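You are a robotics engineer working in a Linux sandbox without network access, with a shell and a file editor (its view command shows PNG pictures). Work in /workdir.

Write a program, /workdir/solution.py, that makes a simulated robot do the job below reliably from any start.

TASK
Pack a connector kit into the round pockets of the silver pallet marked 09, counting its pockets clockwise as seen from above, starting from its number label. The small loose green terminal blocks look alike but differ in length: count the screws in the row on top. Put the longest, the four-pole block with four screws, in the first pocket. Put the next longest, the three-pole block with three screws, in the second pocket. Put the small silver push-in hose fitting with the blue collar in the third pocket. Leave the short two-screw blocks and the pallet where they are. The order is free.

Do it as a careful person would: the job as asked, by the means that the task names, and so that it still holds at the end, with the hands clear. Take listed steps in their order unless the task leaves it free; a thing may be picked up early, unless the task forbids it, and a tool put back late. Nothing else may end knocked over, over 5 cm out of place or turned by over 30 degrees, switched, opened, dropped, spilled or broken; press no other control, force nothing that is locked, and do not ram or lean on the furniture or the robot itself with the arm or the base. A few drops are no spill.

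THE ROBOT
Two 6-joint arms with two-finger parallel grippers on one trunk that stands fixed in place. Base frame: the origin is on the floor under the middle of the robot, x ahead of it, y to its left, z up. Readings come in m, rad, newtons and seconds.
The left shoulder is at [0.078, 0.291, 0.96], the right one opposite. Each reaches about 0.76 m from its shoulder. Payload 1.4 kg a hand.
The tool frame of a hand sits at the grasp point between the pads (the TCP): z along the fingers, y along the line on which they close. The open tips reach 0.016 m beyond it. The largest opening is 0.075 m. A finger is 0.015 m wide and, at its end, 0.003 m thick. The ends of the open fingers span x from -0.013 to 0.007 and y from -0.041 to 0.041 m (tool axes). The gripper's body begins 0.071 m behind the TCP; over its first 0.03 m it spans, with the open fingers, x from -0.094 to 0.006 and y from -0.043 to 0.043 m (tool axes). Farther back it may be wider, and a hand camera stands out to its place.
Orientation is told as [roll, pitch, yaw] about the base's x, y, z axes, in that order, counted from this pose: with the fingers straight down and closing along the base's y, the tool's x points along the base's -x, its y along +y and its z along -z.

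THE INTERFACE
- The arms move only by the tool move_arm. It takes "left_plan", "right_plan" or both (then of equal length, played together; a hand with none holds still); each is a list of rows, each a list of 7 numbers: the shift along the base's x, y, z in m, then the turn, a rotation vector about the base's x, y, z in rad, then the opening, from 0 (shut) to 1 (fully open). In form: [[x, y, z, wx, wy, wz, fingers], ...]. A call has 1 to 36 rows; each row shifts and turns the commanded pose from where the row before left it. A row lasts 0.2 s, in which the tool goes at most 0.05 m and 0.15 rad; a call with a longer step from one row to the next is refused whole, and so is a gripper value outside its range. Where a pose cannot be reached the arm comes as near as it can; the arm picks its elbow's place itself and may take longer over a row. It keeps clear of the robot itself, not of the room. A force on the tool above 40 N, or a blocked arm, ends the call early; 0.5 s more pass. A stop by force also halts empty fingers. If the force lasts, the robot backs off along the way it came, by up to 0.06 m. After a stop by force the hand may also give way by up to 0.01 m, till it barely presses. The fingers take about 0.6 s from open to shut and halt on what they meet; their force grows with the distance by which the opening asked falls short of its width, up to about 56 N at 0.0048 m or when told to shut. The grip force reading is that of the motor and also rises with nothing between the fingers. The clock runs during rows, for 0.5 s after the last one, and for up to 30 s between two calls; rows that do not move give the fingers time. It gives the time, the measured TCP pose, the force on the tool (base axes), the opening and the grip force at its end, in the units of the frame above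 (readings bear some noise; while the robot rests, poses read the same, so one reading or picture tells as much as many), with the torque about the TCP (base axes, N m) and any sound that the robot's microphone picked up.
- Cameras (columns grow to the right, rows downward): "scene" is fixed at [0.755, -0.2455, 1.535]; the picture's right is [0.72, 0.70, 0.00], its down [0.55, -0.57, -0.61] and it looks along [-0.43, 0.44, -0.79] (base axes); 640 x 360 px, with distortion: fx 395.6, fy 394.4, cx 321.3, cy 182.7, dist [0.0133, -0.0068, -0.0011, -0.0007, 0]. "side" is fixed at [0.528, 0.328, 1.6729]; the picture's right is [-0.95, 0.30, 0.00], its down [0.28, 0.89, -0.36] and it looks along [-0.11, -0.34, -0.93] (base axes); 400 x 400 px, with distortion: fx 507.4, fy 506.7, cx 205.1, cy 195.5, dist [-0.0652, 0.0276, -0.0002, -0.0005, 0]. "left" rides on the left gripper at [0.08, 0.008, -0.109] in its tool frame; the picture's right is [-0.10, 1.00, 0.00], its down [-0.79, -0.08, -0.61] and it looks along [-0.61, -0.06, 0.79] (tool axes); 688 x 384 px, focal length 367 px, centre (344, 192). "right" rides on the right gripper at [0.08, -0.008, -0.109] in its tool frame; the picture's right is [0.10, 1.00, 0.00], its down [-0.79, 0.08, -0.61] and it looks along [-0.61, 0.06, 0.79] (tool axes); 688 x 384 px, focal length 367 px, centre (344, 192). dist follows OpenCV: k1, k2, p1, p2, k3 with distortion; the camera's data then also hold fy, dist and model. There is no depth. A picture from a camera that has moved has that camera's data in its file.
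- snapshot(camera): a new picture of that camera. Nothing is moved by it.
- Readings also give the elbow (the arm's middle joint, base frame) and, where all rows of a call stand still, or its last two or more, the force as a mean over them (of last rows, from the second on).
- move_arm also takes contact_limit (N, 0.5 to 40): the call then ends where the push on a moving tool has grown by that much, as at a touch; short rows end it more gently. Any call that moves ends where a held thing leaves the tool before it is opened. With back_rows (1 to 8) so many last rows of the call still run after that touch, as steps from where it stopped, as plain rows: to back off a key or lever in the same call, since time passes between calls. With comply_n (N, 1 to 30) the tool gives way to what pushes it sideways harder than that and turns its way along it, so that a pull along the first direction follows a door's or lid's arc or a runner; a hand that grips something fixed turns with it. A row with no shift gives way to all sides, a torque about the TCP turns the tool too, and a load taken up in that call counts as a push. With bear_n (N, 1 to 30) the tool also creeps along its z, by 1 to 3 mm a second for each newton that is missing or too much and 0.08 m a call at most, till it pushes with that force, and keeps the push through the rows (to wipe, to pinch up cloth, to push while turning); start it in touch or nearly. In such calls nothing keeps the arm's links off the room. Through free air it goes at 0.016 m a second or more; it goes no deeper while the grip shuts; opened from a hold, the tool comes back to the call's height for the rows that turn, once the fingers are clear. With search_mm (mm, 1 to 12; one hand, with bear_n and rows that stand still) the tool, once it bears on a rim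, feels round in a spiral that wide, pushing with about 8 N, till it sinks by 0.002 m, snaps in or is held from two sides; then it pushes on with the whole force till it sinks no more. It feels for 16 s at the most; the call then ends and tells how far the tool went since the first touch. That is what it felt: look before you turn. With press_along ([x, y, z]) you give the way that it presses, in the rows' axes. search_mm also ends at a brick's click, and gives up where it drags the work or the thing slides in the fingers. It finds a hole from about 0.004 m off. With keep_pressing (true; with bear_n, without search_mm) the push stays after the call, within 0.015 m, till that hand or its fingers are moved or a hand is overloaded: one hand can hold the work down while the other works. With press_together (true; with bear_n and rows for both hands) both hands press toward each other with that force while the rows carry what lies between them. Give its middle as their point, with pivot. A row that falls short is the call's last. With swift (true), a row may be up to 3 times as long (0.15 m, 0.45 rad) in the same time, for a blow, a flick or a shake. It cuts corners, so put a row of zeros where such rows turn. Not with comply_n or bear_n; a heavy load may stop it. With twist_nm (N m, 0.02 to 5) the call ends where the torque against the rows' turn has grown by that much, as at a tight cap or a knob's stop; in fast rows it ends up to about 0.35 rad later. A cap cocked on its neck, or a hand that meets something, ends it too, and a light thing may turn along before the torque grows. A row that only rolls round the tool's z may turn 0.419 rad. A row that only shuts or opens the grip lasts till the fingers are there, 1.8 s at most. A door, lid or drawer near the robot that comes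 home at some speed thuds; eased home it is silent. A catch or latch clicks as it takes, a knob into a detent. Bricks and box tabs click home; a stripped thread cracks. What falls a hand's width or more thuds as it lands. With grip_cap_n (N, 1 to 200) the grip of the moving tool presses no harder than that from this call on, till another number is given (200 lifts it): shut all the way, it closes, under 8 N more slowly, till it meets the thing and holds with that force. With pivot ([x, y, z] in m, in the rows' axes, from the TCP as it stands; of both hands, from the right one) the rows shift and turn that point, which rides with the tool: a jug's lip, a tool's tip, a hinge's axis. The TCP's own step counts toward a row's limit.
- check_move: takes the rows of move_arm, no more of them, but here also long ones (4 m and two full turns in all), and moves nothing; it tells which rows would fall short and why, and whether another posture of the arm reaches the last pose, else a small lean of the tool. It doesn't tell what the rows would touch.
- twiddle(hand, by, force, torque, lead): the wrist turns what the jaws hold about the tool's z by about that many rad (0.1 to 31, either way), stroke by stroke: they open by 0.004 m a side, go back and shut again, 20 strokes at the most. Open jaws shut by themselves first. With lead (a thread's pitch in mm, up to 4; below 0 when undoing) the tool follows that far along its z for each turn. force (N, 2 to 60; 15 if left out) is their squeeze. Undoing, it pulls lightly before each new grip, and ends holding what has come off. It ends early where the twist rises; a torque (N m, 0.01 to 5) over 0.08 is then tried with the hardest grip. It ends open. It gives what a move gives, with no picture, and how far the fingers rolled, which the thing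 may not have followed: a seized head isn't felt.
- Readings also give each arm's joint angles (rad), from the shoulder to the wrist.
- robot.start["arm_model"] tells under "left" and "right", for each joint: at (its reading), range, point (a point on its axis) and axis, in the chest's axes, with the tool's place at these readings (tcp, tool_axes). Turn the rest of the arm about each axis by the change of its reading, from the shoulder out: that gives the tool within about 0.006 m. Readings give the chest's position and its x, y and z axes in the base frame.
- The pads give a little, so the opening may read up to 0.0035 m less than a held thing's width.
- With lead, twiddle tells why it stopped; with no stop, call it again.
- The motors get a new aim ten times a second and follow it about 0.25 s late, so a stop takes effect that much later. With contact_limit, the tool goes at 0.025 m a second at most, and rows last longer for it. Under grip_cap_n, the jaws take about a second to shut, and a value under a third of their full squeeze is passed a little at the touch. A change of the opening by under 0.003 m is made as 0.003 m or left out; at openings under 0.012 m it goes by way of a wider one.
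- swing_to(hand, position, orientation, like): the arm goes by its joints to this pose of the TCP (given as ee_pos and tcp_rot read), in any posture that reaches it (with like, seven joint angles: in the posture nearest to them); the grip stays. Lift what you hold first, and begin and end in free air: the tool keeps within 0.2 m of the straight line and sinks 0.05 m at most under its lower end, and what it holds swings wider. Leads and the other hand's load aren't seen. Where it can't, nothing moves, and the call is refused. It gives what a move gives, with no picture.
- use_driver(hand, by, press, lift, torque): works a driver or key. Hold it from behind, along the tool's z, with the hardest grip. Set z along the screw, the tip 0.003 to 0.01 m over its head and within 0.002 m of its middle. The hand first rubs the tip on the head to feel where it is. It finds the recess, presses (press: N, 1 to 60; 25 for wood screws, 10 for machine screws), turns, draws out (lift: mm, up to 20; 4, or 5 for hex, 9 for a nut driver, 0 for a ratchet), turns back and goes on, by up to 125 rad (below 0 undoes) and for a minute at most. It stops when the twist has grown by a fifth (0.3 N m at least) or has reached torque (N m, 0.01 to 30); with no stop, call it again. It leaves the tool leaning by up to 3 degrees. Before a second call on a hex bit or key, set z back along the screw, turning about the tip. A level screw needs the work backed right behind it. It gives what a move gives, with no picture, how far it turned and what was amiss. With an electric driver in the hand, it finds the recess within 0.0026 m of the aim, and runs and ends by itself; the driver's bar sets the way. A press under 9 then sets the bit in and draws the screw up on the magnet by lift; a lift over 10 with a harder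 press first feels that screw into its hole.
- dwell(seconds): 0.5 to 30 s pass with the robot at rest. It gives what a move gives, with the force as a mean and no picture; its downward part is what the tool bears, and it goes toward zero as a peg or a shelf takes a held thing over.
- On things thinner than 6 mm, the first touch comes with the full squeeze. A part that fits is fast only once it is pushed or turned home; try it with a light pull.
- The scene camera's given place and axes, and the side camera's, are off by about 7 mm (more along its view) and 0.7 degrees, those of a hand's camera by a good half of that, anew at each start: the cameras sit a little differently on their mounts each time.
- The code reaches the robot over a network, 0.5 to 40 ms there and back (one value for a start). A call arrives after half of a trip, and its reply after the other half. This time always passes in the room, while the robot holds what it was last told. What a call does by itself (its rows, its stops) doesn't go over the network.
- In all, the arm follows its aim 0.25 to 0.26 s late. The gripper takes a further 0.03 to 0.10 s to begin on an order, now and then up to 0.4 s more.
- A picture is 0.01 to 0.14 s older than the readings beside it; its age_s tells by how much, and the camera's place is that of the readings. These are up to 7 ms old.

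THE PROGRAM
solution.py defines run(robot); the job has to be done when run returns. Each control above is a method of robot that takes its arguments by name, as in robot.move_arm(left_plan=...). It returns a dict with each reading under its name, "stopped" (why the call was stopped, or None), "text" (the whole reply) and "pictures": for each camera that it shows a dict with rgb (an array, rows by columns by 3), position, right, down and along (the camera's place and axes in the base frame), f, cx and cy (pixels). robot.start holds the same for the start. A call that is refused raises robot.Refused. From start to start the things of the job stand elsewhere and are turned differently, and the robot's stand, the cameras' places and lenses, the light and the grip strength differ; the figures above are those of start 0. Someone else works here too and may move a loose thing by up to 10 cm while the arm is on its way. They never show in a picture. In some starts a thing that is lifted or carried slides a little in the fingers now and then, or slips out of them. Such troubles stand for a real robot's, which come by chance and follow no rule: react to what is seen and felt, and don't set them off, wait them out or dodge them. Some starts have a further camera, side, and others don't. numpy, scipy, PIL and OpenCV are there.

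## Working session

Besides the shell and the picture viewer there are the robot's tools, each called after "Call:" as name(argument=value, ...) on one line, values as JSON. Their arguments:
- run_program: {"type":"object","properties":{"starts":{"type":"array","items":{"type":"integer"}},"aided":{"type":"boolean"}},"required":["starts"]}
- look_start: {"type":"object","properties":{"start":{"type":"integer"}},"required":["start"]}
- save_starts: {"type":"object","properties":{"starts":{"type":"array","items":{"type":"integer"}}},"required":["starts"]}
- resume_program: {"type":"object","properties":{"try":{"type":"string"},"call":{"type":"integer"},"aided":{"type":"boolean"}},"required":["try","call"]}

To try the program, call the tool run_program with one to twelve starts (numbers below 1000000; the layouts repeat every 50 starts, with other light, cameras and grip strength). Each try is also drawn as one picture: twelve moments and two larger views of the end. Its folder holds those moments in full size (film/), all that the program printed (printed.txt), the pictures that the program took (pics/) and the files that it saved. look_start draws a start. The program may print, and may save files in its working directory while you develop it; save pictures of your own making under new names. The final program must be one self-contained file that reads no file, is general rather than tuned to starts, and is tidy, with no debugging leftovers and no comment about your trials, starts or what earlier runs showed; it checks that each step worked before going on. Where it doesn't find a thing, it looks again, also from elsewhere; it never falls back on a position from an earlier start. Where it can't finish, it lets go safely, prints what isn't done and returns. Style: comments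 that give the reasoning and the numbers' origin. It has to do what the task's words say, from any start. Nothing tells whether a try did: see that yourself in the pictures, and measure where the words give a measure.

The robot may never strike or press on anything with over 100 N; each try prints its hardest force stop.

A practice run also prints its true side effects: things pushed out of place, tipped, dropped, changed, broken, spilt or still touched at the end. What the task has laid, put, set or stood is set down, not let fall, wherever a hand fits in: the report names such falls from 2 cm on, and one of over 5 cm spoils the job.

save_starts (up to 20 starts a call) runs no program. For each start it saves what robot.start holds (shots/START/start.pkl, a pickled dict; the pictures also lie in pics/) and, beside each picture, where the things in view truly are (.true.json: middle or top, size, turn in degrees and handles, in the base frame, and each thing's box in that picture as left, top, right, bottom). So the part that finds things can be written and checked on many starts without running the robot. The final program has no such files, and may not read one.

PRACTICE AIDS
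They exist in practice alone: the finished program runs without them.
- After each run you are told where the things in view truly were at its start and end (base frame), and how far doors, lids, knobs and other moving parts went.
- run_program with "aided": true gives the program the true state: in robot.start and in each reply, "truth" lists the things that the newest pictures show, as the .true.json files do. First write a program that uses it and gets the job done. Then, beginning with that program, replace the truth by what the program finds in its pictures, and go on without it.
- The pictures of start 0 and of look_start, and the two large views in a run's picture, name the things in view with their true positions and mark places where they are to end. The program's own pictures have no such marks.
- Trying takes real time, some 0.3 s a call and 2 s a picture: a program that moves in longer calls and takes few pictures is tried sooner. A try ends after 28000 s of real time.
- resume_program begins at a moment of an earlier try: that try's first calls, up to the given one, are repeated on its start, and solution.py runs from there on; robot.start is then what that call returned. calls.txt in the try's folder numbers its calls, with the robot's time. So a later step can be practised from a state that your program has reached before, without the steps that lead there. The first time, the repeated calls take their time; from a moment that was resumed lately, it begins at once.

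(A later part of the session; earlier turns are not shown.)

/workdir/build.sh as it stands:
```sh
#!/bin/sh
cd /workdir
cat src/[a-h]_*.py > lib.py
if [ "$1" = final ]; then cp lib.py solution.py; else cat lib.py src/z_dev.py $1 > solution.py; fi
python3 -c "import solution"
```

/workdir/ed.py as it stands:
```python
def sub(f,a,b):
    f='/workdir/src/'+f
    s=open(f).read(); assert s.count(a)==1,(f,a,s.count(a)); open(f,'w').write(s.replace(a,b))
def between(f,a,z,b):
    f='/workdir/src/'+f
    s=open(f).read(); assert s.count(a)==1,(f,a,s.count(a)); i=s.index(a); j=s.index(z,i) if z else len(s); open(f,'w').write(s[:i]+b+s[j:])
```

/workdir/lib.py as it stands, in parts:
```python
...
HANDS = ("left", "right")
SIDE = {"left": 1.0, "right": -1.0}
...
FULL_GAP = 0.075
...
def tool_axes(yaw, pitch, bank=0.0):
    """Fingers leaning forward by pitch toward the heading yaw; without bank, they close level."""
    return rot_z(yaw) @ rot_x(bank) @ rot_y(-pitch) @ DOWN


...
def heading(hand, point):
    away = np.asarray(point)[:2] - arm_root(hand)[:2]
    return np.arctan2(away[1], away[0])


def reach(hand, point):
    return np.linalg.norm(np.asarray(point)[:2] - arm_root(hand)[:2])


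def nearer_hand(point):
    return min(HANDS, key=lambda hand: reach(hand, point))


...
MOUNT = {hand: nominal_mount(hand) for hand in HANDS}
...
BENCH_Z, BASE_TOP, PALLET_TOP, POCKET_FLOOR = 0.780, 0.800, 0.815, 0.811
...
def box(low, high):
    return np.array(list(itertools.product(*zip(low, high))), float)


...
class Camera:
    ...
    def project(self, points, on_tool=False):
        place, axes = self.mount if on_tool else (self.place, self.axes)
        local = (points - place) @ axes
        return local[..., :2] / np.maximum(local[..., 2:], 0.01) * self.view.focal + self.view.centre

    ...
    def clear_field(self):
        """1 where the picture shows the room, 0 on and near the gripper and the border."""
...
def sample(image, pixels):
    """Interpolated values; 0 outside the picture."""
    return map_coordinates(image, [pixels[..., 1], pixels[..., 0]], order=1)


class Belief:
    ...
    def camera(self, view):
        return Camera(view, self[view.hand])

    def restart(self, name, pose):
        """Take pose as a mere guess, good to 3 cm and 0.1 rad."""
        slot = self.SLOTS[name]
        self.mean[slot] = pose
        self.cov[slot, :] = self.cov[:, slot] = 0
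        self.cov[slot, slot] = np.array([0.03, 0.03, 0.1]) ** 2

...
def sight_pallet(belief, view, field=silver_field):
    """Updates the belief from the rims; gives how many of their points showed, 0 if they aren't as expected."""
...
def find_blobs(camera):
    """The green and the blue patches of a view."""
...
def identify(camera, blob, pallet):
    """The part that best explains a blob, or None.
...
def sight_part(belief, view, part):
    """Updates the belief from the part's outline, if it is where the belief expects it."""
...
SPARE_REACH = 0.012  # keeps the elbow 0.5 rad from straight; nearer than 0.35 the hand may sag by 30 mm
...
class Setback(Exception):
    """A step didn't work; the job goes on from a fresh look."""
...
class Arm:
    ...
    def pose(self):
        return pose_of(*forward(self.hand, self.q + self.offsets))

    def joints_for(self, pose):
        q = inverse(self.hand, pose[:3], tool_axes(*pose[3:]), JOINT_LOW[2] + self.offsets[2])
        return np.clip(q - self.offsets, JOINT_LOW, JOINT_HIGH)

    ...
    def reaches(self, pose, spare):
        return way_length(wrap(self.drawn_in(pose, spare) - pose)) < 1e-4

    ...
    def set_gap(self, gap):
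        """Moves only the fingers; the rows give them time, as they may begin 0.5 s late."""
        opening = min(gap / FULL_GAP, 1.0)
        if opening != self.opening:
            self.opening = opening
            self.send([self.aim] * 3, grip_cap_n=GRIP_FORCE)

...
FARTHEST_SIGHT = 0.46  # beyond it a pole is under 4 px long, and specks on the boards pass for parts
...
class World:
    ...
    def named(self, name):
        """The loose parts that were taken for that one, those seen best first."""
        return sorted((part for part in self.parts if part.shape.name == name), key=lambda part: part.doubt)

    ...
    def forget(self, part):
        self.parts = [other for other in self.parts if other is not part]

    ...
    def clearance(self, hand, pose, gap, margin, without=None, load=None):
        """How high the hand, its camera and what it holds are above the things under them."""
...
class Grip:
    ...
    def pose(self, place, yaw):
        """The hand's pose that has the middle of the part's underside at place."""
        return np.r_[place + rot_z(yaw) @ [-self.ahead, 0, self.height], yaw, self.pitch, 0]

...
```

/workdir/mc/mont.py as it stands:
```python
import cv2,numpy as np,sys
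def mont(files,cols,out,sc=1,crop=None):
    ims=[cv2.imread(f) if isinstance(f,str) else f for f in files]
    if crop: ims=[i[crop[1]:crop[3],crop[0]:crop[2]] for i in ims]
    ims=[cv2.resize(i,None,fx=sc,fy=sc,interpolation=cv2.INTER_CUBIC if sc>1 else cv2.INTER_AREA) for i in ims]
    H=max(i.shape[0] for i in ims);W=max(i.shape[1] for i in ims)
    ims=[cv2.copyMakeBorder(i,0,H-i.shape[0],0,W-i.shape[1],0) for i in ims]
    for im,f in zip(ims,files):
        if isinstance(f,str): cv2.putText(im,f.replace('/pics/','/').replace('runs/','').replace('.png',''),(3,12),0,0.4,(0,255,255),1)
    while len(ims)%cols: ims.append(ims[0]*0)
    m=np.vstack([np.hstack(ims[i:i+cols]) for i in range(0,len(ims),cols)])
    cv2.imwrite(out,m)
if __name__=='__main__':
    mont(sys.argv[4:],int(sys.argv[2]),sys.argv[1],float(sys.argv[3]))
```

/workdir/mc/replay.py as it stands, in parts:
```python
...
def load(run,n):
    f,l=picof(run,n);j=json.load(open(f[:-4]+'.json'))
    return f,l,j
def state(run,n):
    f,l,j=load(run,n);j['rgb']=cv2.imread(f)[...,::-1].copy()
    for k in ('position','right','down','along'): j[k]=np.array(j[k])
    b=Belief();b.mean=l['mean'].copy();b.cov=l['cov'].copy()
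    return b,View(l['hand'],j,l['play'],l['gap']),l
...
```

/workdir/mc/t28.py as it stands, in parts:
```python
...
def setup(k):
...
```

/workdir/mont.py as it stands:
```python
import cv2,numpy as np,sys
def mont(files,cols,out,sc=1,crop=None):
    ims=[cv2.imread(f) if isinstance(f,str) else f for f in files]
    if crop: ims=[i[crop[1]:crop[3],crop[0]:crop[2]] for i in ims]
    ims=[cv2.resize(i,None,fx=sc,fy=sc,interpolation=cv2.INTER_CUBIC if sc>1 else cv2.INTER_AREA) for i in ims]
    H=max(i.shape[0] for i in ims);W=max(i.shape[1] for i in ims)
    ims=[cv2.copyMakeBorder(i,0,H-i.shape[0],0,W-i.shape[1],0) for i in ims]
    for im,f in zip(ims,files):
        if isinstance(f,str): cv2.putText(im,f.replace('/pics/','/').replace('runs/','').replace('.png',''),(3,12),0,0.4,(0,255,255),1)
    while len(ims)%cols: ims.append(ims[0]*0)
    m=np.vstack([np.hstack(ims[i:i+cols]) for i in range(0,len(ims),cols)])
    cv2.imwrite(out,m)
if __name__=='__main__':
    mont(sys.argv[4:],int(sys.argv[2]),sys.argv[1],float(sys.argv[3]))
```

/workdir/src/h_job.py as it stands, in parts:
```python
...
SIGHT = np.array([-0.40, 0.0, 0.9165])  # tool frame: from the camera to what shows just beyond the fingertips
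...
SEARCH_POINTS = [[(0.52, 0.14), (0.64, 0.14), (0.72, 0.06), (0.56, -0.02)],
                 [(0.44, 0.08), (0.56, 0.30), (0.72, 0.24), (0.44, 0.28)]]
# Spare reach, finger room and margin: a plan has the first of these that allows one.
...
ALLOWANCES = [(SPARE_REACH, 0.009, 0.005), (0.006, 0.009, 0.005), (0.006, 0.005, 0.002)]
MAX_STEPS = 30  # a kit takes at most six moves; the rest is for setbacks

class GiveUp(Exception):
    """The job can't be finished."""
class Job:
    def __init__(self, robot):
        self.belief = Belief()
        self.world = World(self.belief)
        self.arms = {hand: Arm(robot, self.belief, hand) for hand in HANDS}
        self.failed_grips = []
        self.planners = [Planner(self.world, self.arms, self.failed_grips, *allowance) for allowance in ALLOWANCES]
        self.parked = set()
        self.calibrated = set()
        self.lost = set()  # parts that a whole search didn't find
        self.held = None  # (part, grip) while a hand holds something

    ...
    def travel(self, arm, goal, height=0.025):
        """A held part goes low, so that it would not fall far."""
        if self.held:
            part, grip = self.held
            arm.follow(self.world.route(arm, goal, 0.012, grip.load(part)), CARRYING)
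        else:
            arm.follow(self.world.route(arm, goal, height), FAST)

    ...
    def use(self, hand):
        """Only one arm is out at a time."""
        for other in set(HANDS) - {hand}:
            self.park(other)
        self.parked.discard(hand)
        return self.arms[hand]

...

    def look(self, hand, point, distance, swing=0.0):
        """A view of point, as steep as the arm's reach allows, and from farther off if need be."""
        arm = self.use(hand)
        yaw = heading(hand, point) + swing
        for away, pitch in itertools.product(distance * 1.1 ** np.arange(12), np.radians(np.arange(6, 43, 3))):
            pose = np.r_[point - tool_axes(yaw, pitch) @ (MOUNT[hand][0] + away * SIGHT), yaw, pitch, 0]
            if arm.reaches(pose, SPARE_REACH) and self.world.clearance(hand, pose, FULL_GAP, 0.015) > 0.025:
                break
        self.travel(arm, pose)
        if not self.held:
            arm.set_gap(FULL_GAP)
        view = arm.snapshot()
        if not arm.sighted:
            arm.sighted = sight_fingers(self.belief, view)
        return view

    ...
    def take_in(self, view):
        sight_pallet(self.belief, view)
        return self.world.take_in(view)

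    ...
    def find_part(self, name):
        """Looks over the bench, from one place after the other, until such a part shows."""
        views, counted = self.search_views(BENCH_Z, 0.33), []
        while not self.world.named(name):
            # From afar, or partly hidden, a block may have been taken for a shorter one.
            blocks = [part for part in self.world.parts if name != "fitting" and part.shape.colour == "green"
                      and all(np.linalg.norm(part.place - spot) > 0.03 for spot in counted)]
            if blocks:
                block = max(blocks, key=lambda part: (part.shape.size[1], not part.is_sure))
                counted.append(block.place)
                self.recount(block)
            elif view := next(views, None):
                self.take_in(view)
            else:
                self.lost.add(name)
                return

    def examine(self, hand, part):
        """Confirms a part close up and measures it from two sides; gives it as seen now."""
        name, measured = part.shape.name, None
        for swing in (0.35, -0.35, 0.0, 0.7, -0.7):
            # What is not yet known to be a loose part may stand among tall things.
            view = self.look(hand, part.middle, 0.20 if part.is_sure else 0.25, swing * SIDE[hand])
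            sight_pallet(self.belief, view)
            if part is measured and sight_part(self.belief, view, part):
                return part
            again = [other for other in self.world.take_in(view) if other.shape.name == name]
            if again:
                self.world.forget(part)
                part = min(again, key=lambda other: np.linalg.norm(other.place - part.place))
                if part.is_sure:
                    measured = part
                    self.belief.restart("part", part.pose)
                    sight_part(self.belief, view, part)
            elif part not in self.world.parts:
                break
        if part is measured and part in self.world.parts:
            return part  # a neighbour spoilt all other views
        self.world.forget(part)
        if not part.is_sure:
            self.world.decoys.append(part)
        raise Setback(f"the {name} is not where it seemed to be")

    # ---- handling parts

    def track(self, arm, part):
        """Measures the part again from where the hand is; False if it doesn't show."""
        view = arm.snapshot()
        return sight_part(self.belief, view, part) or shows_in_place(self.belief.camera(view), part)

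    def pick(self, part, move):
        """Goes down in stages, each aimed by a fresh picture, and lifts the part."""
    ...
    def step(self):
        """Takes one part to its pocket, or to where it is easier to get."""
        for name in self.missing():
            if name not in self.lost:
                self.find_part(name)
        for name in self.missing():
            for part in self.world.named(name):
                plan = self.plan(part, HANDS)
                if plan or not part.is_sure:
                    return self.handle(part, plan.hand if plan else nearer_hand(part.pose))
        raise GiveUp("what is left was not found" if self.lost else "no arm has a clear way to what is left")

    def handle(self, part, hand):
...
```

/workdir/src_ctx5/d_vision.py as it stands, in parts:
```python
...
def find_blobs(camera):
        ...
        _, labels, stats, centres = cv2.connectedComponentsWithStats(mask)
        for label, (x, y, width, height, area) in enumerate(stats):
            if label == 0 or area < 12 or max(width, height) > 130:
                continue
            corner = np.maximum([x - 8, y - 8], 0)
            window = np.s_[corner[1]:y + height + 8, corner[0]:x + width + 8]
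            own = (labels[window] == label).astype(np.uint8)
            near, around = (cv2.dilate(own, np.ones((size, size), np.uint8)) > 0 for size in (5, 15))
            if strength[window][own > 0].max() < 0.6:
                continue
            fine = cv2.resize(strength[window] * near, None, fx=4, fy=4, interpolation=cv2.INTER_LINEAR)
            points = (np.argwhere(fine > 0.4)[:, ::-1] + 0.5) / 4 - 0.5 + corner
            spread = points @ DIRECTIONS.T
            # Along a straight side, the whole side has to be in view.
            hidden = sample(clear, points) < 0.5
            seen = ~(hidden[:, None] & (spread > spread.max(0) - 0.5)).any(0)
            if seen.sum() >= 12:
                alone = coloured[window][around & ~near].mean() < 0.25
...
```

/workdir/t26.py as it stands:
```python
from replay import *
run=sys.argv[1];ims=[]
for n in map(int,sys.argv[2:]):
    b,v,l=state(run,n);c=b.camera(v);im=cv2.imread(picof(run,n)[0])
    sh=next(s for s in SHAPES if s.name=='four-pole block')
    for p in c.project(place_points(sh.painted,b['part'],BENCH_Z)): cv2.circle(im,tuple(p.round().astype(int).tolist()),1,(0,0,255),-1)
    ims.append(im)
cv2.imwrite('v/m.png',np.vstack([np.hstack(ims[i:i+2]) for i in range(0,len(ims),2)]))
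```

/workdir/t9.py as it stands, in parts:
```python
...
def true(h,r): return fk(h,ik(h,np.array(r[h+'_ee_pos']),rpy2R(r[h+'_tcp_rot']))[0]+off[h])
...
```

```bash
cd /workdir && grep -v "  app\|PLAN\|SLIDE\| pallet " runs/023_start71/log.txt | sed 's/four\[.*//' | awk '$1>253' | cut -c1-200 | head -90; grep "SNAP" runs/023_start71/log.txt | wc -l
```

```text
 253.1 l to [490.7 -18.2 973.7 -94.6  42.   -0. ] err [-0.3  0.9 -0.8  0.1  0.  -0. ]
 253.1 RECOVERED
 257.8 l to [451.8 103.2 951.8 -25.6  12.    0. ] err [-0.7  0.1  0.1 -0.1 -0.1  0.4]
 257.8 SNAP 114 left 
 257.8  seen | kept two(567,-208,-5°,0,d21) two(729,8,20°,0,d26) thr(490,-115,-5°,0,d29)
 260.1 l to [440.4 159.2 961.9 -19.2   9.    0. ] err [-2.4  1.9 -1.7 -0.2 -0.6 -0. ]
 260.1 SNAP 116 left 
 260.1  seen | kept two(567,-208,-5°,0,d21) two(729,8,20°,0,d26) thr(490,-115,-5°,0,d29)
 262.8 l to [532.9 161.3 947.  -15.4  18.    0. ] err [-0.8  1.5  0.9  0.2  0.1  0.3]
 262.8 SNAP 118 left 
 262.8  seen | kept two(567,-208,-5°,0,d21) two(729,8,20°,0,d26) thr(490,-115,-5°,0,d29)
 265.1 l to [584.5 100.8 920.7 -20.   30.    0. ] err [ 2.  -2.1  0.5 -0.4  0.3 -0.2]
 265.1 SNAP 120 left 
 265.1  seen | kept two(567,-208,-5°,0,d21) two(729,8,20°,0,d26) thr(490,-115,-5°,0,d29)
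 267.8 l to [463.9  32.  947.  -32.6  18.    0. ] err [-0.7  0.9  4.6  0.1  0.2  0.1]
 267.8 SNAP 122 left 
 267.8  seen | kept two(567,-208,-5°,0,d21) two(729,8,20°,0,d26) thr(490,-115,-5°,0,d29)
 274.5 l to [ 300.   470.  1000.    34.4   11.5    0. ] err [-0.7 -1.3 -1.6 -0.1 -0.7  0.2]
 279.6 r to [ 449.5 -156.   966.    19.2    6.     0. ] err [-0.4 -0.4  1.4 -0.1  0.1  0.1]
 279.6 SNAP 125 right 
 279.6  seen | kept two(567,-208,-5°,0,d21) two(729,8,20°,0,d26) thr(490,-115,-5°,0,d29)
 282.0 r to [ 532.9 -161.3  947.    15.4   18.     0. ] err [ 2.1  0.2  1.6  0.   0.8 -0.2]
 282.0 SNAP 127 right 
 282.0  seen | kept two(567,-208,-5°,0,d21) two(729,8,20°,0,d26) thr(490,-115,-5°,0,d29)
 284.4 r to [ 584.5 -100.8  920.7   20.    30.     0. ] err [ 1.4  1.6  5.1  0.2  0.6 -0.1]
 284.4 SNAP 129 right 
 284.4  seen | kept two(567,-208,-5°,0,d21) two(729,8,20°,0,d26) thr(490,-115,-5°,0,d29)
 287.3 r to [463.9 -32.  947.   32.6  18.    0. ] err [ 0.7 -0.8  1.3 -0.3  0.1 -0.3]
 287.3 SNAP 131 right 
 287.3  seen | kept two(567,-208,-5°,0,d21) two(729,8,20°,0,d26) thr(490,-115,-5°,0,d29)
 294.1 r to [ 300.  -470.  1000.   -34.4   11.5    0. ] err [-1.2  1.   1.   0.  -0.4  0.2]
 299.5 l to [373.8 109.1 966.  -30.1   6.    0. ] err [-3.8 -1.7 -0.1 -0.1 -0.5 -0.2]
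 299.5 SNAP 134 left 
 299.5  seen | kept two(567,-208,-5°,0,d21) two(729,8,20°,0,d26) thr(490,-115,-5°,0,d29)
 303.2 l to [478.5 292.  961.9   0.    9.    0. ] err [-2.5  0.5 -0.7  0.2 -0.5  0.3]
 303.2 SNAP 136 left
 303.2  seen | kept two(567,-208,-5°,0,d21) two(729,8,20°,0,d26) thr(490,-115,-5°,0,d29)
 306.2 l to [586.1 244.1 927.9  -5.2  27.    0. ] err [ 4.6 -3.9  3.8 -0.4  1.  -0. ]
 306.2 SNAP 138 left
 306.2  seen | kept two(567,-208,-5°,0,d21) two(729,8,20°,0,d26) thr(490,-115,-5°,0,d29)
 309.7 l to [367.8 275.8 966.   -3.    6.    0. ] err [-3.2  0.3 -1.2 -0.1 -0.4 -0.1]
 309.7 SNAP 140 left 
 309.7  seen | kept two(567,-208,-5°,0,d21) two(729,8,20°,0,d26) thr(490,-115,-5°,0,d29)
 313.6 l to [ 300.   470.  1000.    34.4   11.5    0. ] err [-1.1 -0.5  0.4 -0.2 -0.5 -0.2]
 318.9 r to [ 373.8 -109.1  966.    30.1    6.     0. ] err [-2.5 -0.9 -0.1 -0.3 -0.1  0.1]
 318.9 SNAP 143 right 
 318.9  seen | kept two(567,-208,-5°,0,d21) two(729,8,20°,0,d26) thr(490,-115,-5°,0,d29)
 322.8 r to [ 488.2 -292.   966.     0.     6.     0. ] err [-1.3 -1.9  2.  -0.2  0.2 -0.3]
 322.8 SNAP 145 right 
 322.8  seen | kept two(567,-208,-5°,0,d21) two(729,8,20°,0,d26) thr(490,-115,-5°,0,d29)
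 325.5 r to [ 586.1 -244.1  927.9    5.2   27.     0. ] err [-2.   0.7 -2.   0.2 -0.2  0.2]
 325.5 SNAP 147 right 
 325.5  seen | kept two(567,-208,-5°,0,d21) two(729,8,20°,0,d26) thr(490,-115,-5°,0,d29)
 329.1 r to [ 367.8 -275.8  966.     3.     6.     0. ] err [-4.9 -1.1 -1.   0.1 -0.2  0.2]
 329.1 SNAP 149 right 
 329.1  seen | kept two(567,-208,-5°,0,d21) two(729,8,20°,0,d26) thr(490,-115,-5°,0,d29)
 333.0 r to [ 300.  -470.  1000.   -34.4   11.5    0. ] err [-0.7 -0.3  0.8  0.2 -0.3  0.1]
 337.8 l to [439.2 126.7 961.9   3.7   9.    0. ] err [-1.8  0.6 -0.4  0.1 -0.3  0.5]
 337.8 SNAP 152 left 
 337.8  seen | kept two(567,-208,-5°,0,d21) two(729,8,20°,0,d26) thr(490,-115,-5°,0,d29)
 340.2 l to [524.5 116.7 941.    7.5  21.    0. ] err [ 0.8  0.1  1.2  0.2  0.4 -0.2]
 340.2 SNAP 154 left 
 340.2  seen | kept two(567,-208,-5°,0,d21) two(729,8,20°,0,d26) thr(490,-115,-5°,0,d29)
 342.7 l to [565.4  44.1 905.1   2.9  36.    0. ] err [-4.2 -0.6 -5.1 -0.1 -0.5  0.6]
 342.7 SNAP 156 left 
 342.7  seen | kept two(567,-208,-5°,0,d21) two(729,8,20°,0,d26) thr(490,-115,-5°,0,d29)
 345.4 l to [442.8  -8.1 941.   -9.7  21.    0. ] err [-0.3 -1.5  2.4  0.   0.1 -0.1]
 345.4 SNAP 158 left 
 345.4  seen | kept two(567,-208,-5°,0,d21) two(729,8,20°,0,d26) thr(490,-115,-5°,0,d29)
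 352.3 l to [ 300.   470.  1000.    34.4   11.5    0. ] err [-0.5 -0.7 -0.7 -0.  -0.6 -0.1]
 357.2 r to [ 448.8 -127.3  966.    -3.7    6.     0. ] err [-0.5  0.5  1.2 -0.3 -0.2  0.2]
 357.2 SNAP 161 right 
 357.2  seen | kept two(567,-208,-5°,0,d21) two(729,8,20°,0,d26) thr(490,-115,-5°,0,d29)
 359.6 r to [ 524.5 -116.7  941.    -7.5   21.     0. ] err [ 0.5  1.6  0.7 -0.1  0.4  0. ]
 359.6 SNAP 163 right 
 359.6  seen two(568,-210,-5°,0,d30) | kept two(729,8,20°,0,d26) thr(490,-115,-5°,0,d29)
 362.0 r to [565.4 -44.1 905.1  -2.9  36.    0. ] err [-1.1 -0.7  0.6 -0.1  0.  -0.2]
 362.0 SNAP 165 right 
 362.0  seen | kept two(729,8,20°,0,d26) thr(490,-115,-5°,0,d29) two(568,-210,-5°,0,d30)
 364.7 r to [442.8   8.1 941.    9.7  21.    0. ] err [-1.6  1.   3.9 -0.2  0.3  0.4]
 364.7 SNAP 167 right 
 364.7  seen | kept two(729,8,20°,0,d26) thr(490,-115,-5°,0,d29) two(568,-210,-5°,0,d30)
 371.4 r to [ 300.  -470.  1000.   -34.4   11.5    0. ] err [ 0.   0.6  0.4 -0.1 -0.4  0.1]
 376.5 l to [367.7  81.  966.   -7.2   6.    0. ] err [-1.6  0.1  0.5 -0.  -0.4  0. ]
 376.5 SNAP 170 left 
 376.5  seen | kept two(729,8,20°,0,d26) thr(490,-115,-5°,0,d29) two(568,-210,-5°,0,d30)
 380.4 l to [488.1 260.9 961.9  22.9   9.    0. ] err [-1.6  2.4 -0.1  0.1 -0.4  0.4]
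 380.4 SNAP 172 left
 380.4  seen | kept two(729,8,20°,0,d26) thr(490,-115,-5°,0,d29) two(568,-210,-5°,0,d30)
 383.3 l to [587.9 189.4 920.7  17.7  30.    0. ] err [-0.9 -0.5  3.4 -0.3  0.2 -0.1]
114
```

```bash
cd /workdir && python3 t26.py 023_start71 125 145 149 163
```

```text
(no output)
```

View /workdir/v/m.png

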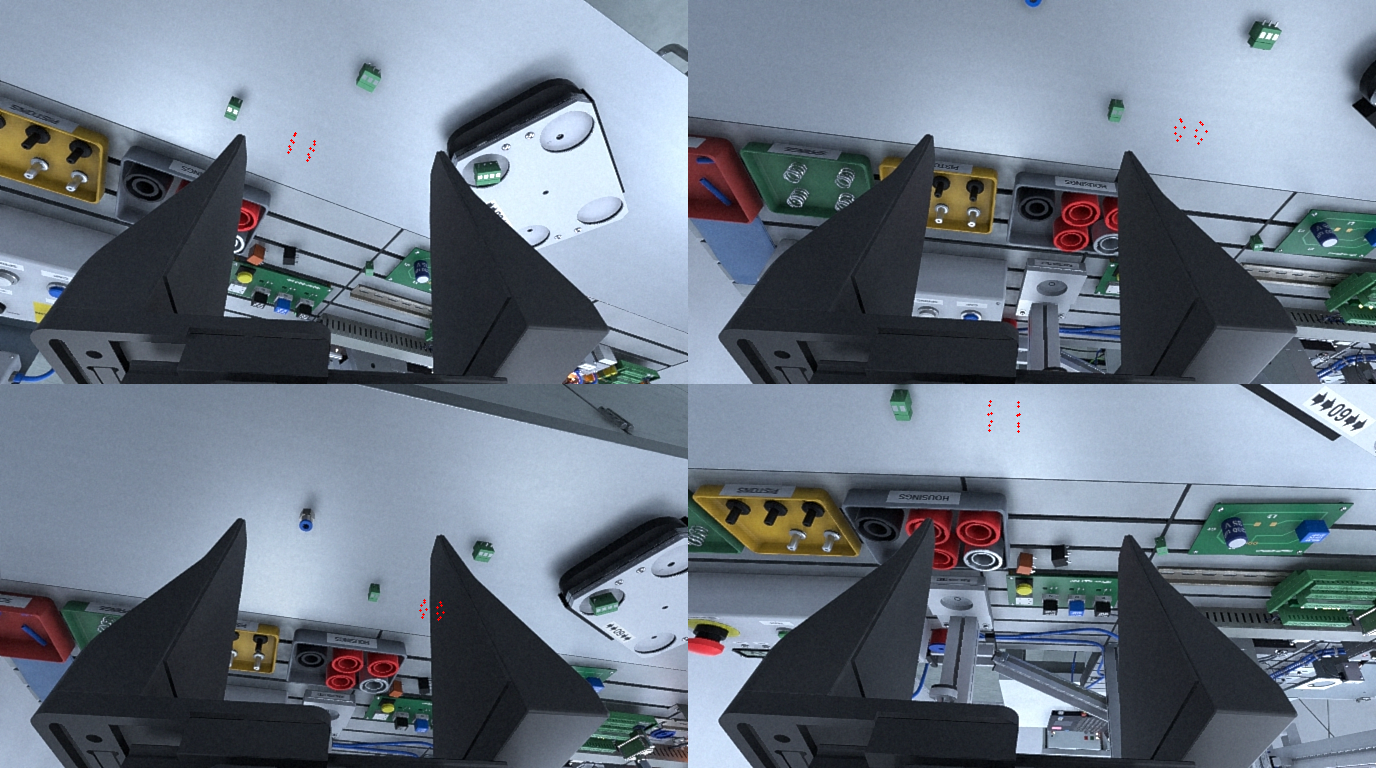

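```bash
cd /workdir && grep -B3 "seen fit\|seen thr(490,-115,-5°,0,d29) fit" runs/023_start71/log.txt | grep SNAP | cut -c1-40; grep -v "  app\|PLAN\|SLIDE\| pallet " runs/023_start71/log.txt | sed 's/four\[.*//' | awk '$1>202 && $1<254' | cut -c1-170
```

```text
  80.7 SNAP 38 right four[ 586. -110.  7
 130.5 SNAP 72 right four[512.  40. 818.
 149.0 SNAP 79 right four[512.  40. 818.
 202.7 SNAP 98 right four[512.  40. 818.
 229.7 SNAP 105 left four[512.  40. 818.
 202.7 r to [ 532.9 -161.3  947.    15.4   18.     0. ] err [ 3.2 -0.   1.9  0.1  0.7 -0.3]
 202.7 SNAP 98 right 
 202.7  seen fitF(547,3,170°,0,d33) | kept thr(491,-114,-5°,0,d24) two(567,-208,-5°,0,d21) two(729,8,20°,0,d26)
 217.7 r to [ 300.  -470.  1000.   -34.4   11.5    0. ] err [-0.8  0.4  1.9 -0.   0.   0. ]
 224.1 l to [485.4   7.5 890.2 -11.3  21.    0. ] err [ 0.3 -0.9 -0.   0.1 -0.   0.2]
 224.1 SNAP 101 left 
 224.1  seen thr(490,-115,-5°,0,d26) | kept two(567,-208,-5°,0,d21) two(729,8,20°,0,d26) fitF(547,3,170°,0,d33)
 227.3 l to [506.   42.  893.3 -51.4  18.    0. ] err [-0.4 -0.7  0.9  0.1 -0.3 -0.3]
 227.3 SNAP 103 left 
 227.3  seen | kept two(567,-208,-5°,0,d21) two(729,8,20°,0,d26) fitF(547,3,170°,0,d33) thr(490,-115,-5°,0,d26)
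 229.7 l to [495.3  25.5 893.3 -31.3  18.    0. ] err [-0.4 -0.4 -2.5 -0.2 -0.   0.4]
 229.7 SNAP 105 left 
 229.7  seen thr(490,-115,-5°,0,d29) fit(477,-289,145°,0,d42) | kept two(567,-208,-5°,0,d21) two(729,8,20°,0,d26) fitF(547,3,170°,0,d33)
 239.9 l to [ -24.5 -166.7 1056.7  -14.6   42.     0. ] err [122.3 -63.6 -12.   15.8  -2.1 -25.5]
 239.9 SNAP 108 left 
 239.9  seen | kept two(567,-208,-5°,0,d21) two(729,8,20°,0,d26) thr(490,-115,-5°,0,d29) fit(477,-289,145°,0,d42)
 249.0 l to [491.9 -18.9 944.9 -94.8  42.    0. ] err [-1.2  0.7  0.8  0.2  0.  -0. ]
 249.0 SNAP 111 left 
 249.0  seen | kept two(567,-208,-5°,0,d21) two(729,8,20°,0,d26) thr(490,-115,-5°,0,d29) fit(477,-289,145°,0,d42)
 253.1 l to [490.7 -18.2 973.7 -94.6  42.   -0. ] err [-0.3  0.9 -0.8  0.1  0.  -0. ]
 253.1 RECOVERED
```

```bash
cd /workdir && python3 t22.py 023_start71 38 72 79 98 149 105
```

```text
(no output)
```

View /workdir/v/m.png

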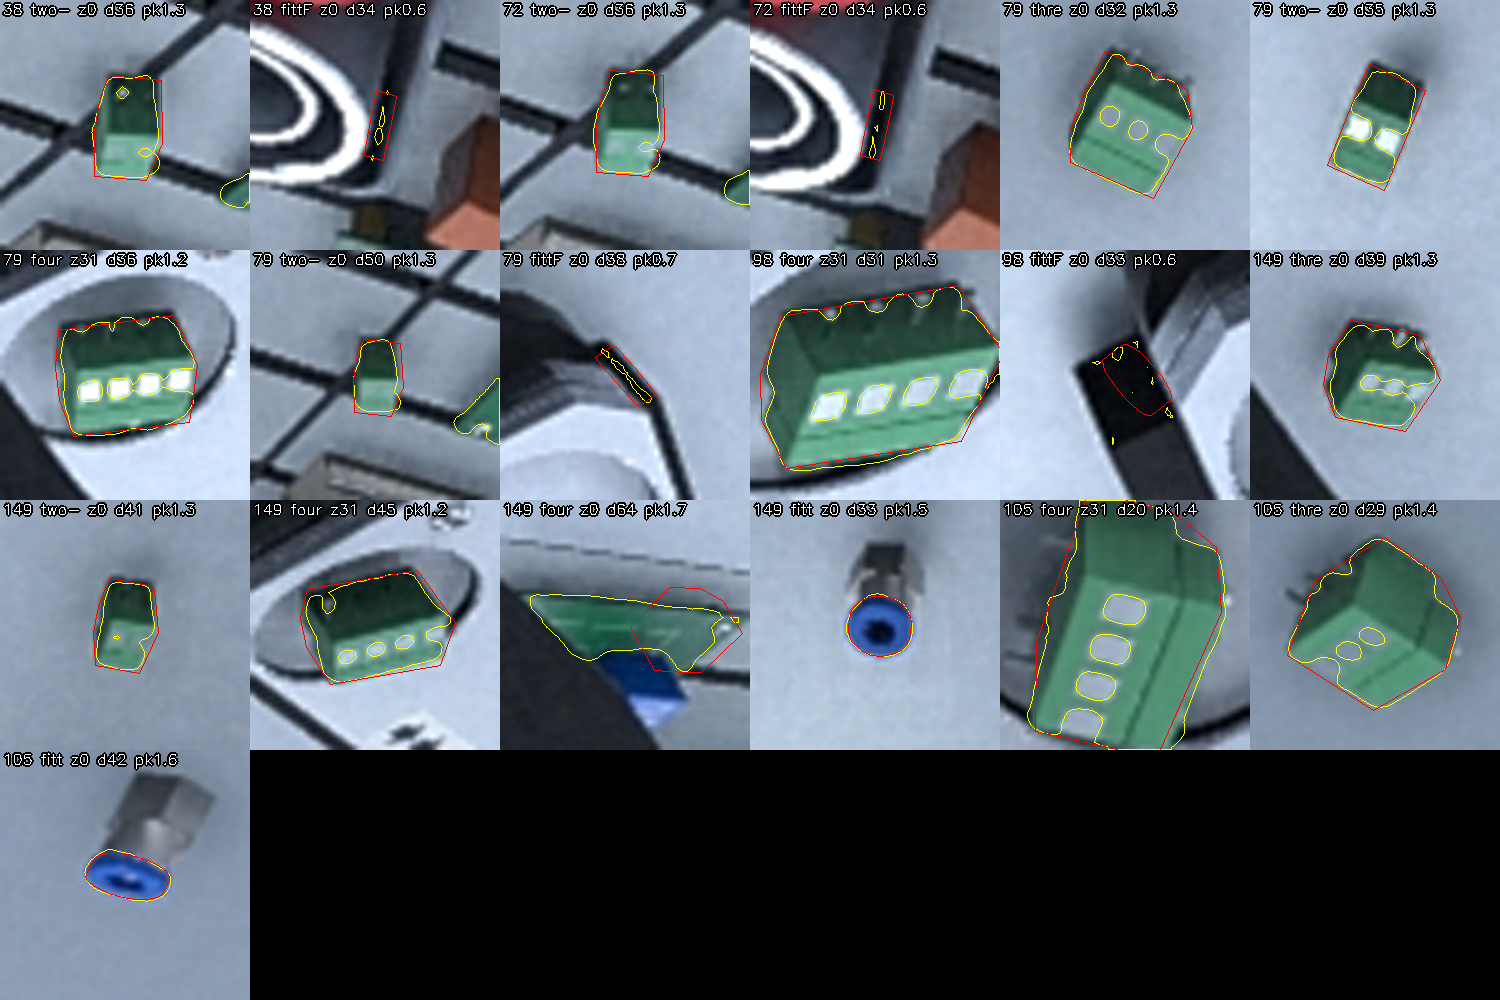

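```bash
cd /workdir && nproc && cat > t42.py <<'EOF'
from replay import *
from multiprocessing import Pool
def one(run):
    out=[]
    try: L=pickle.load(open(f'runs/{run}/log.pkl','rb'))
    except Exception: return out
    for l in L[2:]:
        if not l['truth'] or l['gap']<.03: continue
        b,v,_=state(run,l['n']);c=b.camera(v)
        T={t['name']:t for t in l['truth']}
        for bl in find_blobs(c):
            if not bl.alone: continue
            x,y=bl.centre.round().astype(int);w=np.s_[max(y-9,0):y+10,max(x-9,0):x+10]
            s=v.colour[bl.colour][w];pk=s.max()
            p=identify(c,bl,b['pallet'])
            if p is None or p.distance>.46 or reach(nearer_hand(p.pose),p.pose)>.77: continue
            names=['push-in fitting'] if bl.colour=='blue' else [k for k in T if 'terminal block' in k]
            d=min([np.linalg.norm(np.array(t['centre'][:2])-p.pose[:2]) for t in l['truth'] if t['name'] in names],default=1)
            g=v.gray[w][s>.4].mean()-np.percentile(v.gray,75) if (s>.4).any() else 0
            out.append((run,l['n'],bl.colour,d<.04,pk,g,p.distance,p.shape.name,p.shape.fallen,(s>.6).sum()))
    return out
runs=[os.path.basename(d) for p in sys.argv[1:] for d in sorted(glob.glob(f'runs/{p}_start*'))]
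with Pool(4) as P: R=sum(P.map(one,runs),[])
pickle.dump(R,open('blobs.pkl','wb'))
for col in('blue','green'):
    for tr in(True,False):
        r=[x for x in R if x[2]==col and x[3]==tr]
        print(col,tr,len(r),'pk',np.percentile([x[4] for x in r],[0,1,5,25,50,75,95,100]).round(2).tolist(),'g',np.percentile([x[5] for x in r],[0,1,5,25,50,75,95,100]).round(2).tolist())
EOF
time python3 t42.py 017 018 019 020 023
```

```text
2
blue True 881 pk [1.05, 1.19, 1.32, 1.56, 1.73, 1.88, 2.14, 2.45] g [-1.97, -1.38, -1.17, -0.9, -0.74, -0.65, -0.51, -0.34]
blue False 70 pk [0.6, 0.6, 0.61, 0.69, 1.19, 1.37, 1.72, 1.95] g [-2.76, -2.74, -2.7, -2.45, -1.23, -0.88, -0.58, -0.31]
green True 3642 pk [1.02, 1.08, 1.14, 1.23, 1.29, 1.33, 1.41, 1.85] g [-1.68, -1.49, -1.31, -1.01, -0.84, -0.67, -0.47, -0.22]
green False 369 pk [0.6, 0.66, 0.82, 1.16, 1.23, 1.28, 1.38, 1.73] g [-1.41, -1.35, -1.24, -1.09, -0.99, -0.86, -0.56, -0.25]
real	4m14.534s
user	8m21.598s
sys	0m1.662s
```

```bash
cd /workdir && cat t28.py && cat > t43.py <<'EOF'
from replay import *
import lib
src=open('t28.py').read()
EOF
python3 - <<'EOF'
import glob,json
import numpy as np
P=[]
for f in glob.glob('/workdir/shots/*/pics/*.true.json'):
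    d=json.load(open(f))
    for t in (d if isinstance(d,list) else d.get('things',[])):
        if t['name'][:4] in('push','four','thre'): P.append((t['name'][:4],*t['centre'][:2]))
P=set(P)
for n in('push','four','thre'):
    a=np.array([p[1:] for p in P if p[0]==n]);print(n,len(a),a.min(0),a.max(0))
EOF
```

```text
from replay import *
def setup(k):
    T={t['name']:t for c in ('scene','side','left','right') if os.path.exists(f'shots/{k}/pics/000_{c}.true.json') for t in json.load(open(f'shots/{k}/pics/000_{c}.true.json'))['things']}
    j=Job.__new__(Job);j.belief=Belief();j.world=World(j.belief);j.arms={}
    for h in HANDS:
        a=Arm.__new__(Arm);a.hand=h;a.belief=j.belief;j.arms[h]=a
    j.failed_grips=[];j.planners=[Planner(j.world,j.arms,j.failed_grips,*a) for a in ALLOWANCES]
    j.belief.restart('pallet',truepallet(T))
    for name,key in (('four-pole block','four-pole terminal block'),('three-pole block','three-pole terminal block'),('fitting','push-in fitting'),('two-pole block','two-pole terminal block')):
        if key in T:
            sh=next(s for s in SHAPES if s.name==name);j.world.parts.append(Part(sh,np.r_[T[key]['centre'][0]+.002,T[key]['centre'][1],0.],BENCH_Z,.2,True,1.))
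    x4=T['four-pole terminal block']['centre'][0]
    xs=WORK_AREA[0,0]+MAP_CELL*np.arange(j.world.bare.shape[1]);j.world.bare[:, (xs>x4-.26)&(xs<x4+.055)]=True
    return j,T
def desc(m):
    if m is None: return 'NONE'
    if isinstance(m,Slide): return f'SLIDE{np.degrees(m.bank):.0f}'
    return f"{m.hand[0]}{np.degrees(m.grip.pitch):.0f}{'R' if m.place[2]==BENCH_Z else ''}"
if __name__=='__main__':
  for k in range(40):
    j,T=setup(k);o=[]
    for name in j.missing():
        p=j.world.named(name)[0];m=j.plan(p,HANDS)
        lv=next((i for i,pl in enumerate(j.planners) if pl.best(p,HANDS)),9)
        o.append(f"{name[:3]}:{desc(m)}{'!'*min(lv,3)}");j.world.parts.remove(p);j.world.packed[name]=p.shape
    print(k,*o,end=' | ')
push 40 [ 0.386 -0.267] [0.683 0.036]
four 9 [ 0.586 -0.11 ] [ 0.686 -0.01 ]
thre 9 [ 0.496 -0.09 ] [0.596 0.01 ]
```

```bash
cd /workdir && python3 - <<'EOF'
from ed import *
sub('d_vision.py','''            if strength[window][own > 0].max() < 0.6:
''','''            if strength[window][own > 0].max() < 0.8:  # plastic peaks above 1, a black edge's tinge at 0.7
''')
between('h_job.py','    def look(self, hand, point, distance, swing=0.0):','        if not self.held:\n            arm.set_gap(FULL_GAP)','''    def viewpoint(self, hand, point, distance, swing):
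        """Where to see point from: as steeply as the arm's reach allows, from farther off or less aside if need be."""
        distances = [away for away in distance * 1.1 ** np.arange(12) if away < 0.55]
        for share, away, pitch in itertools.product((1, 0.5, 0), distances, np.radians(np.arange(6, 43, 3))):
            yaw = heading(hand, point) + share * swing
            pose = np.r_[point - tool_axes(yaw, pitch) @ (MOUNT[hand][0] + away * SIGHT), yaw, pitch, 0]
            if (self.arms[hand].reaches(pose, SPARE_REACH)
                    and self.world.clearance(hand, pose, FULL_GAP, 0.015) > 0.025):
                return pose
        raise Setback(f"the {hand} arm can't look there")

    def look(self, hand, point, distance, swing=0.0):
        pose = self.viewpoint(hand, point, distance, swing)
        arm = self.use(hand)
        self.travel(arm, pose)
''')
EOF
./build.sh && cat > t43.py <<'EOF'
from t28 import *
j,T=setup(21);b,v0,l=state('023_start71',125)
xs=np.arange(.32,.80,.02);ys=np.arange(-.44,.45,.02)
G=np.array([[x,y,BENCH_Z+.012] for x in xs for y in ys]);N=np.zeros((3,len(G)),int)
j.belief.restart('pallet',np.array([.6,2,0.]))
for (i,swing),points,hand in itertools.product(enumerate((0,.4)),SEARCH_POINTS,HANDS):
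    for x,y in points:
        p=j.viewpoint(hand,np.array([x,y*SIDE[hand],BENCH_Z]),.33,swing*SIDE[hand])
        v=copy.copy(v0);v.hand=hand;v.q=j.arms[hand].joints_for(p);c=j.belief.camera(v);cl=c.clear_field()
        ok=np.all([sample(cl,c.project(G+d))>.5 for d in box([-.01]*3,[.01]*3)],0)&(np.linalg.norm(G-c.place,axis=1)<FARTHEST_SIGHT-.01)
        N[i]+=ok
        if i==0 and points is SEARCH_POINTS[0]: N[2]+=ok
for M in(N[2],N[0]+N[1]):
    for x,r in zip(xs,M.reshape(len(xs),-1)): print(f'{x:.2f}',''.join('.' if n==0 else str(min(n,9)) for n in r))
    print()
EOF
python3 t43.py
```

```text
0.32 .............................................
0.34 .............................................
0.36 .............................................
0.38 ............1111...111.111...1111............
0.40 ........11111111111112221111111111111........
0.42 ........11111111221222222212211111111........
0.44 ........11111112333322222333321111111........
0.46 .........111112333333222333333211111.........
0.48 .........111222333333323333333222111.........
0.50 .........122222233334444433332222221.........
0.52 ........11222222334455455443322222211........
0.54 ......111121111124565444565421111121111......
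0.56 ....1111111111124565544455654211111111111....
0.58 ....11111111.1255666654566665521.11111111....
0.60 ....1111111112466666666666666642111111111....
0.62 ....1111222223556666778776666553222221111....
0.64 ....1122222224556677776777766554222222211....
0.66 ....2222221123356777744477776533211222222....
0.68 ....2222221123456676622266766543211222222....
0.70 ....1112211124455665522255665544211122111....
0.72 ....1111112112444434432344344442112111111....
0.74 ...111111221123433333343333334321122111111...
0.76 ...111111221112222233323332222211122111111...
0.78 .....11122111122222322222322222111122111.....

0.32 .............1111111122211111111.............
0.34 11...........1122222222222222211...........11
0.36 111111.......2333334344434333332.......111111
0.38 111111222211244435566545665534442112222111111
0.40 222222223333555566666767666665555333322222222
0.42 222222224445557788566787665887755544422222222
0.44 222222234445676788887888788887676544432222222
0.46 332113344566878999999898999999878665443311233
0.48 222223444677898999999999999999898776444322222
0.50 222234677899878899999999999998878998776432222
0.52 333344779999868799999999999997868999977443333
0.54 333445789998787899999999999998787899987544333
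0.56 322355789987788999999999999999887789987553223
0.58 213356779997898999999999999999898799977653312
0.60 111256777887889999999999999999988788777652111
0.62 121358868899889999999999999999988998868853121
0.64 212345666999999999999999999999999999666543212
0.66 113357777867899999999999999999998768777753311
0.68 233477778856899999999999999999998658877774332
0.70 233366678655899999999999999999998556876663332
0.72 222356676666779999999999999999977666676653222
0.74 222344566775678999998999899999876577665443222
0.76 222322134556667766798888897667766655431223222
0.78 122112225545566666686767686666665545522211221
```

```bash
cd /workdir && python3 - <<'EOF'
from ed import *
sub('h_job.py','[(0.44, 0.08), (0.56, 0.30), (0.72, 0.24), (0.44, 0.28)]]','[(0.39, 0.08), (0.39, 0.28), (0.54, 0.30), (0.72, 0.24)]]')
between('h_job.py','    def examine(self, hand, part):','    # ---- handling parts','''    def examine(self, hand, part):
        """Confirms a part close up and measures it from two sides; gives it as seen now."""
        name, first, measured = part.shape.name, part.place, None
        for swing in (0.35, -0.35, 0.0, 0.7, -0.7):
            # What is not yet known to be a loose part may stand among tall things.
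            view = self.look(hand, part.middle, 0.20 if part.is_sure else 0.25, swing * SIDE[hand])
            sight_pallet(self.belief, view)
            if part is measured and sight_part(self.belief, view, part):
                return part
            again = [other for other in self.world.take_in(view)
                     if other.shape.name == name and np.linalg.norm(other.place - first) < MOVED_BY]
            if again:
                self.world.forget(part)
                part = min(again, key=lambda other: np.linalg.norm(other.place - part.place))
                if part.is_sure:
                    measured = part
                    self.belief.restart("part", part.pose)
                    sight_part(self.belief, view, part)
            elif part not in self.world.parts:
                break
        if part is measured and part in self.world.parts:
            return part  # a neighbour spoilt all other views
        # One that turned up elsewhere stays on the list: the other hand may have a better view of it.
        if np.linalg.norm(part.place - first) < 0.03:
            self.world.forget(part)
            if not part.is_sure:
                self.world.decoys.append(part)
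        raise Setback(f"the {name} is not where it seemed to be")

''')
sub('h_job.py','''MAX_STEPS = 30''','''MOVED_BY = 0.12  # someone may move a part by 0.1 m, and a far sighting is 0.02 m off
MAX_STEPS = 30''')
sub('h_job.py','''        self.lost = set()  # parts that a whole search didn't find
''','''        self.lost = []  # a part's name for each whole search that didn't find it
''')
sub('h_job.py','''                self.lost.add(name)
                return
''','''                self.lost.append(name)
                self.world.decoys.clear()  # one of them may have been the part after all
                return
''')
sub('h_job.py','''            if name not in self.lost:
                self.find_part(name)
''','''            while not self.world.named(name) and self.lost.count(name) < 2:
                self.find_part(name)
''')
EOF
./build.sh && python3 t43.py | tail -26 | head -12
```

```text
0.32 11111111.111123333455444554333321111.11111111
0.34 111222222222223445555545555544322222222222111
0.36 222222222223445654444565444456544322222222222
0.38 222222222333556655565767565556655333222222222
0.40 222112234444566666665787566666665444432211222
0.42 2111.12344445556775676867657765554444321.1112
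0.44 2211.12344566545877878687877854566544321.1122
0.46 222123444677658888999989999888856776444321222
0.48 221144667888877889999989999988778888766441122
0.50 322344678999876789999999999987678999876443223
0.52 222444679999887889999999999988788999976444222
```

```bash
cd /workdir && python3 - <<'EOF'
from ed import *
sub('h_job.py','''        self.lost = []  # a part's name for each whole search that didn't find it
''','''        self.lost = set()  # parts that a whole search didn't find
        self.started_afresh = False
''')
sub('h_job.py','''                self.lost.append(name)
                self.world.decoys.clear()  # one of them may have been the part after all
                return
''','''                self.lost.add(name)
                return
''')
sub('h_job.py','''            while not self.world.named(name) and self.lost.count(name) < 2:
                self.find_part(name)
''','''            if name not in self.lost:
                self.find_part(name)
''')
sub('h_job.py','''        raise GiveUp("what is left was not found" if self.lost else "no arm has a clear way to what is left")
''','''        reason = "what is left was not found" if self.lost else "no arm has a clear way to what is left"
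        if self.started_afresh:
            raise GiveUp(reason)
        # A dead end may come from a mistaken sighting, so all of them are made anew once.
        self.world.parts, self.world.decoys, self.lost, self.started_afresh = [], [], set(), True
        raise Setback(reason)
''')
EOF
./build.sh
```

```text
(no output)
```

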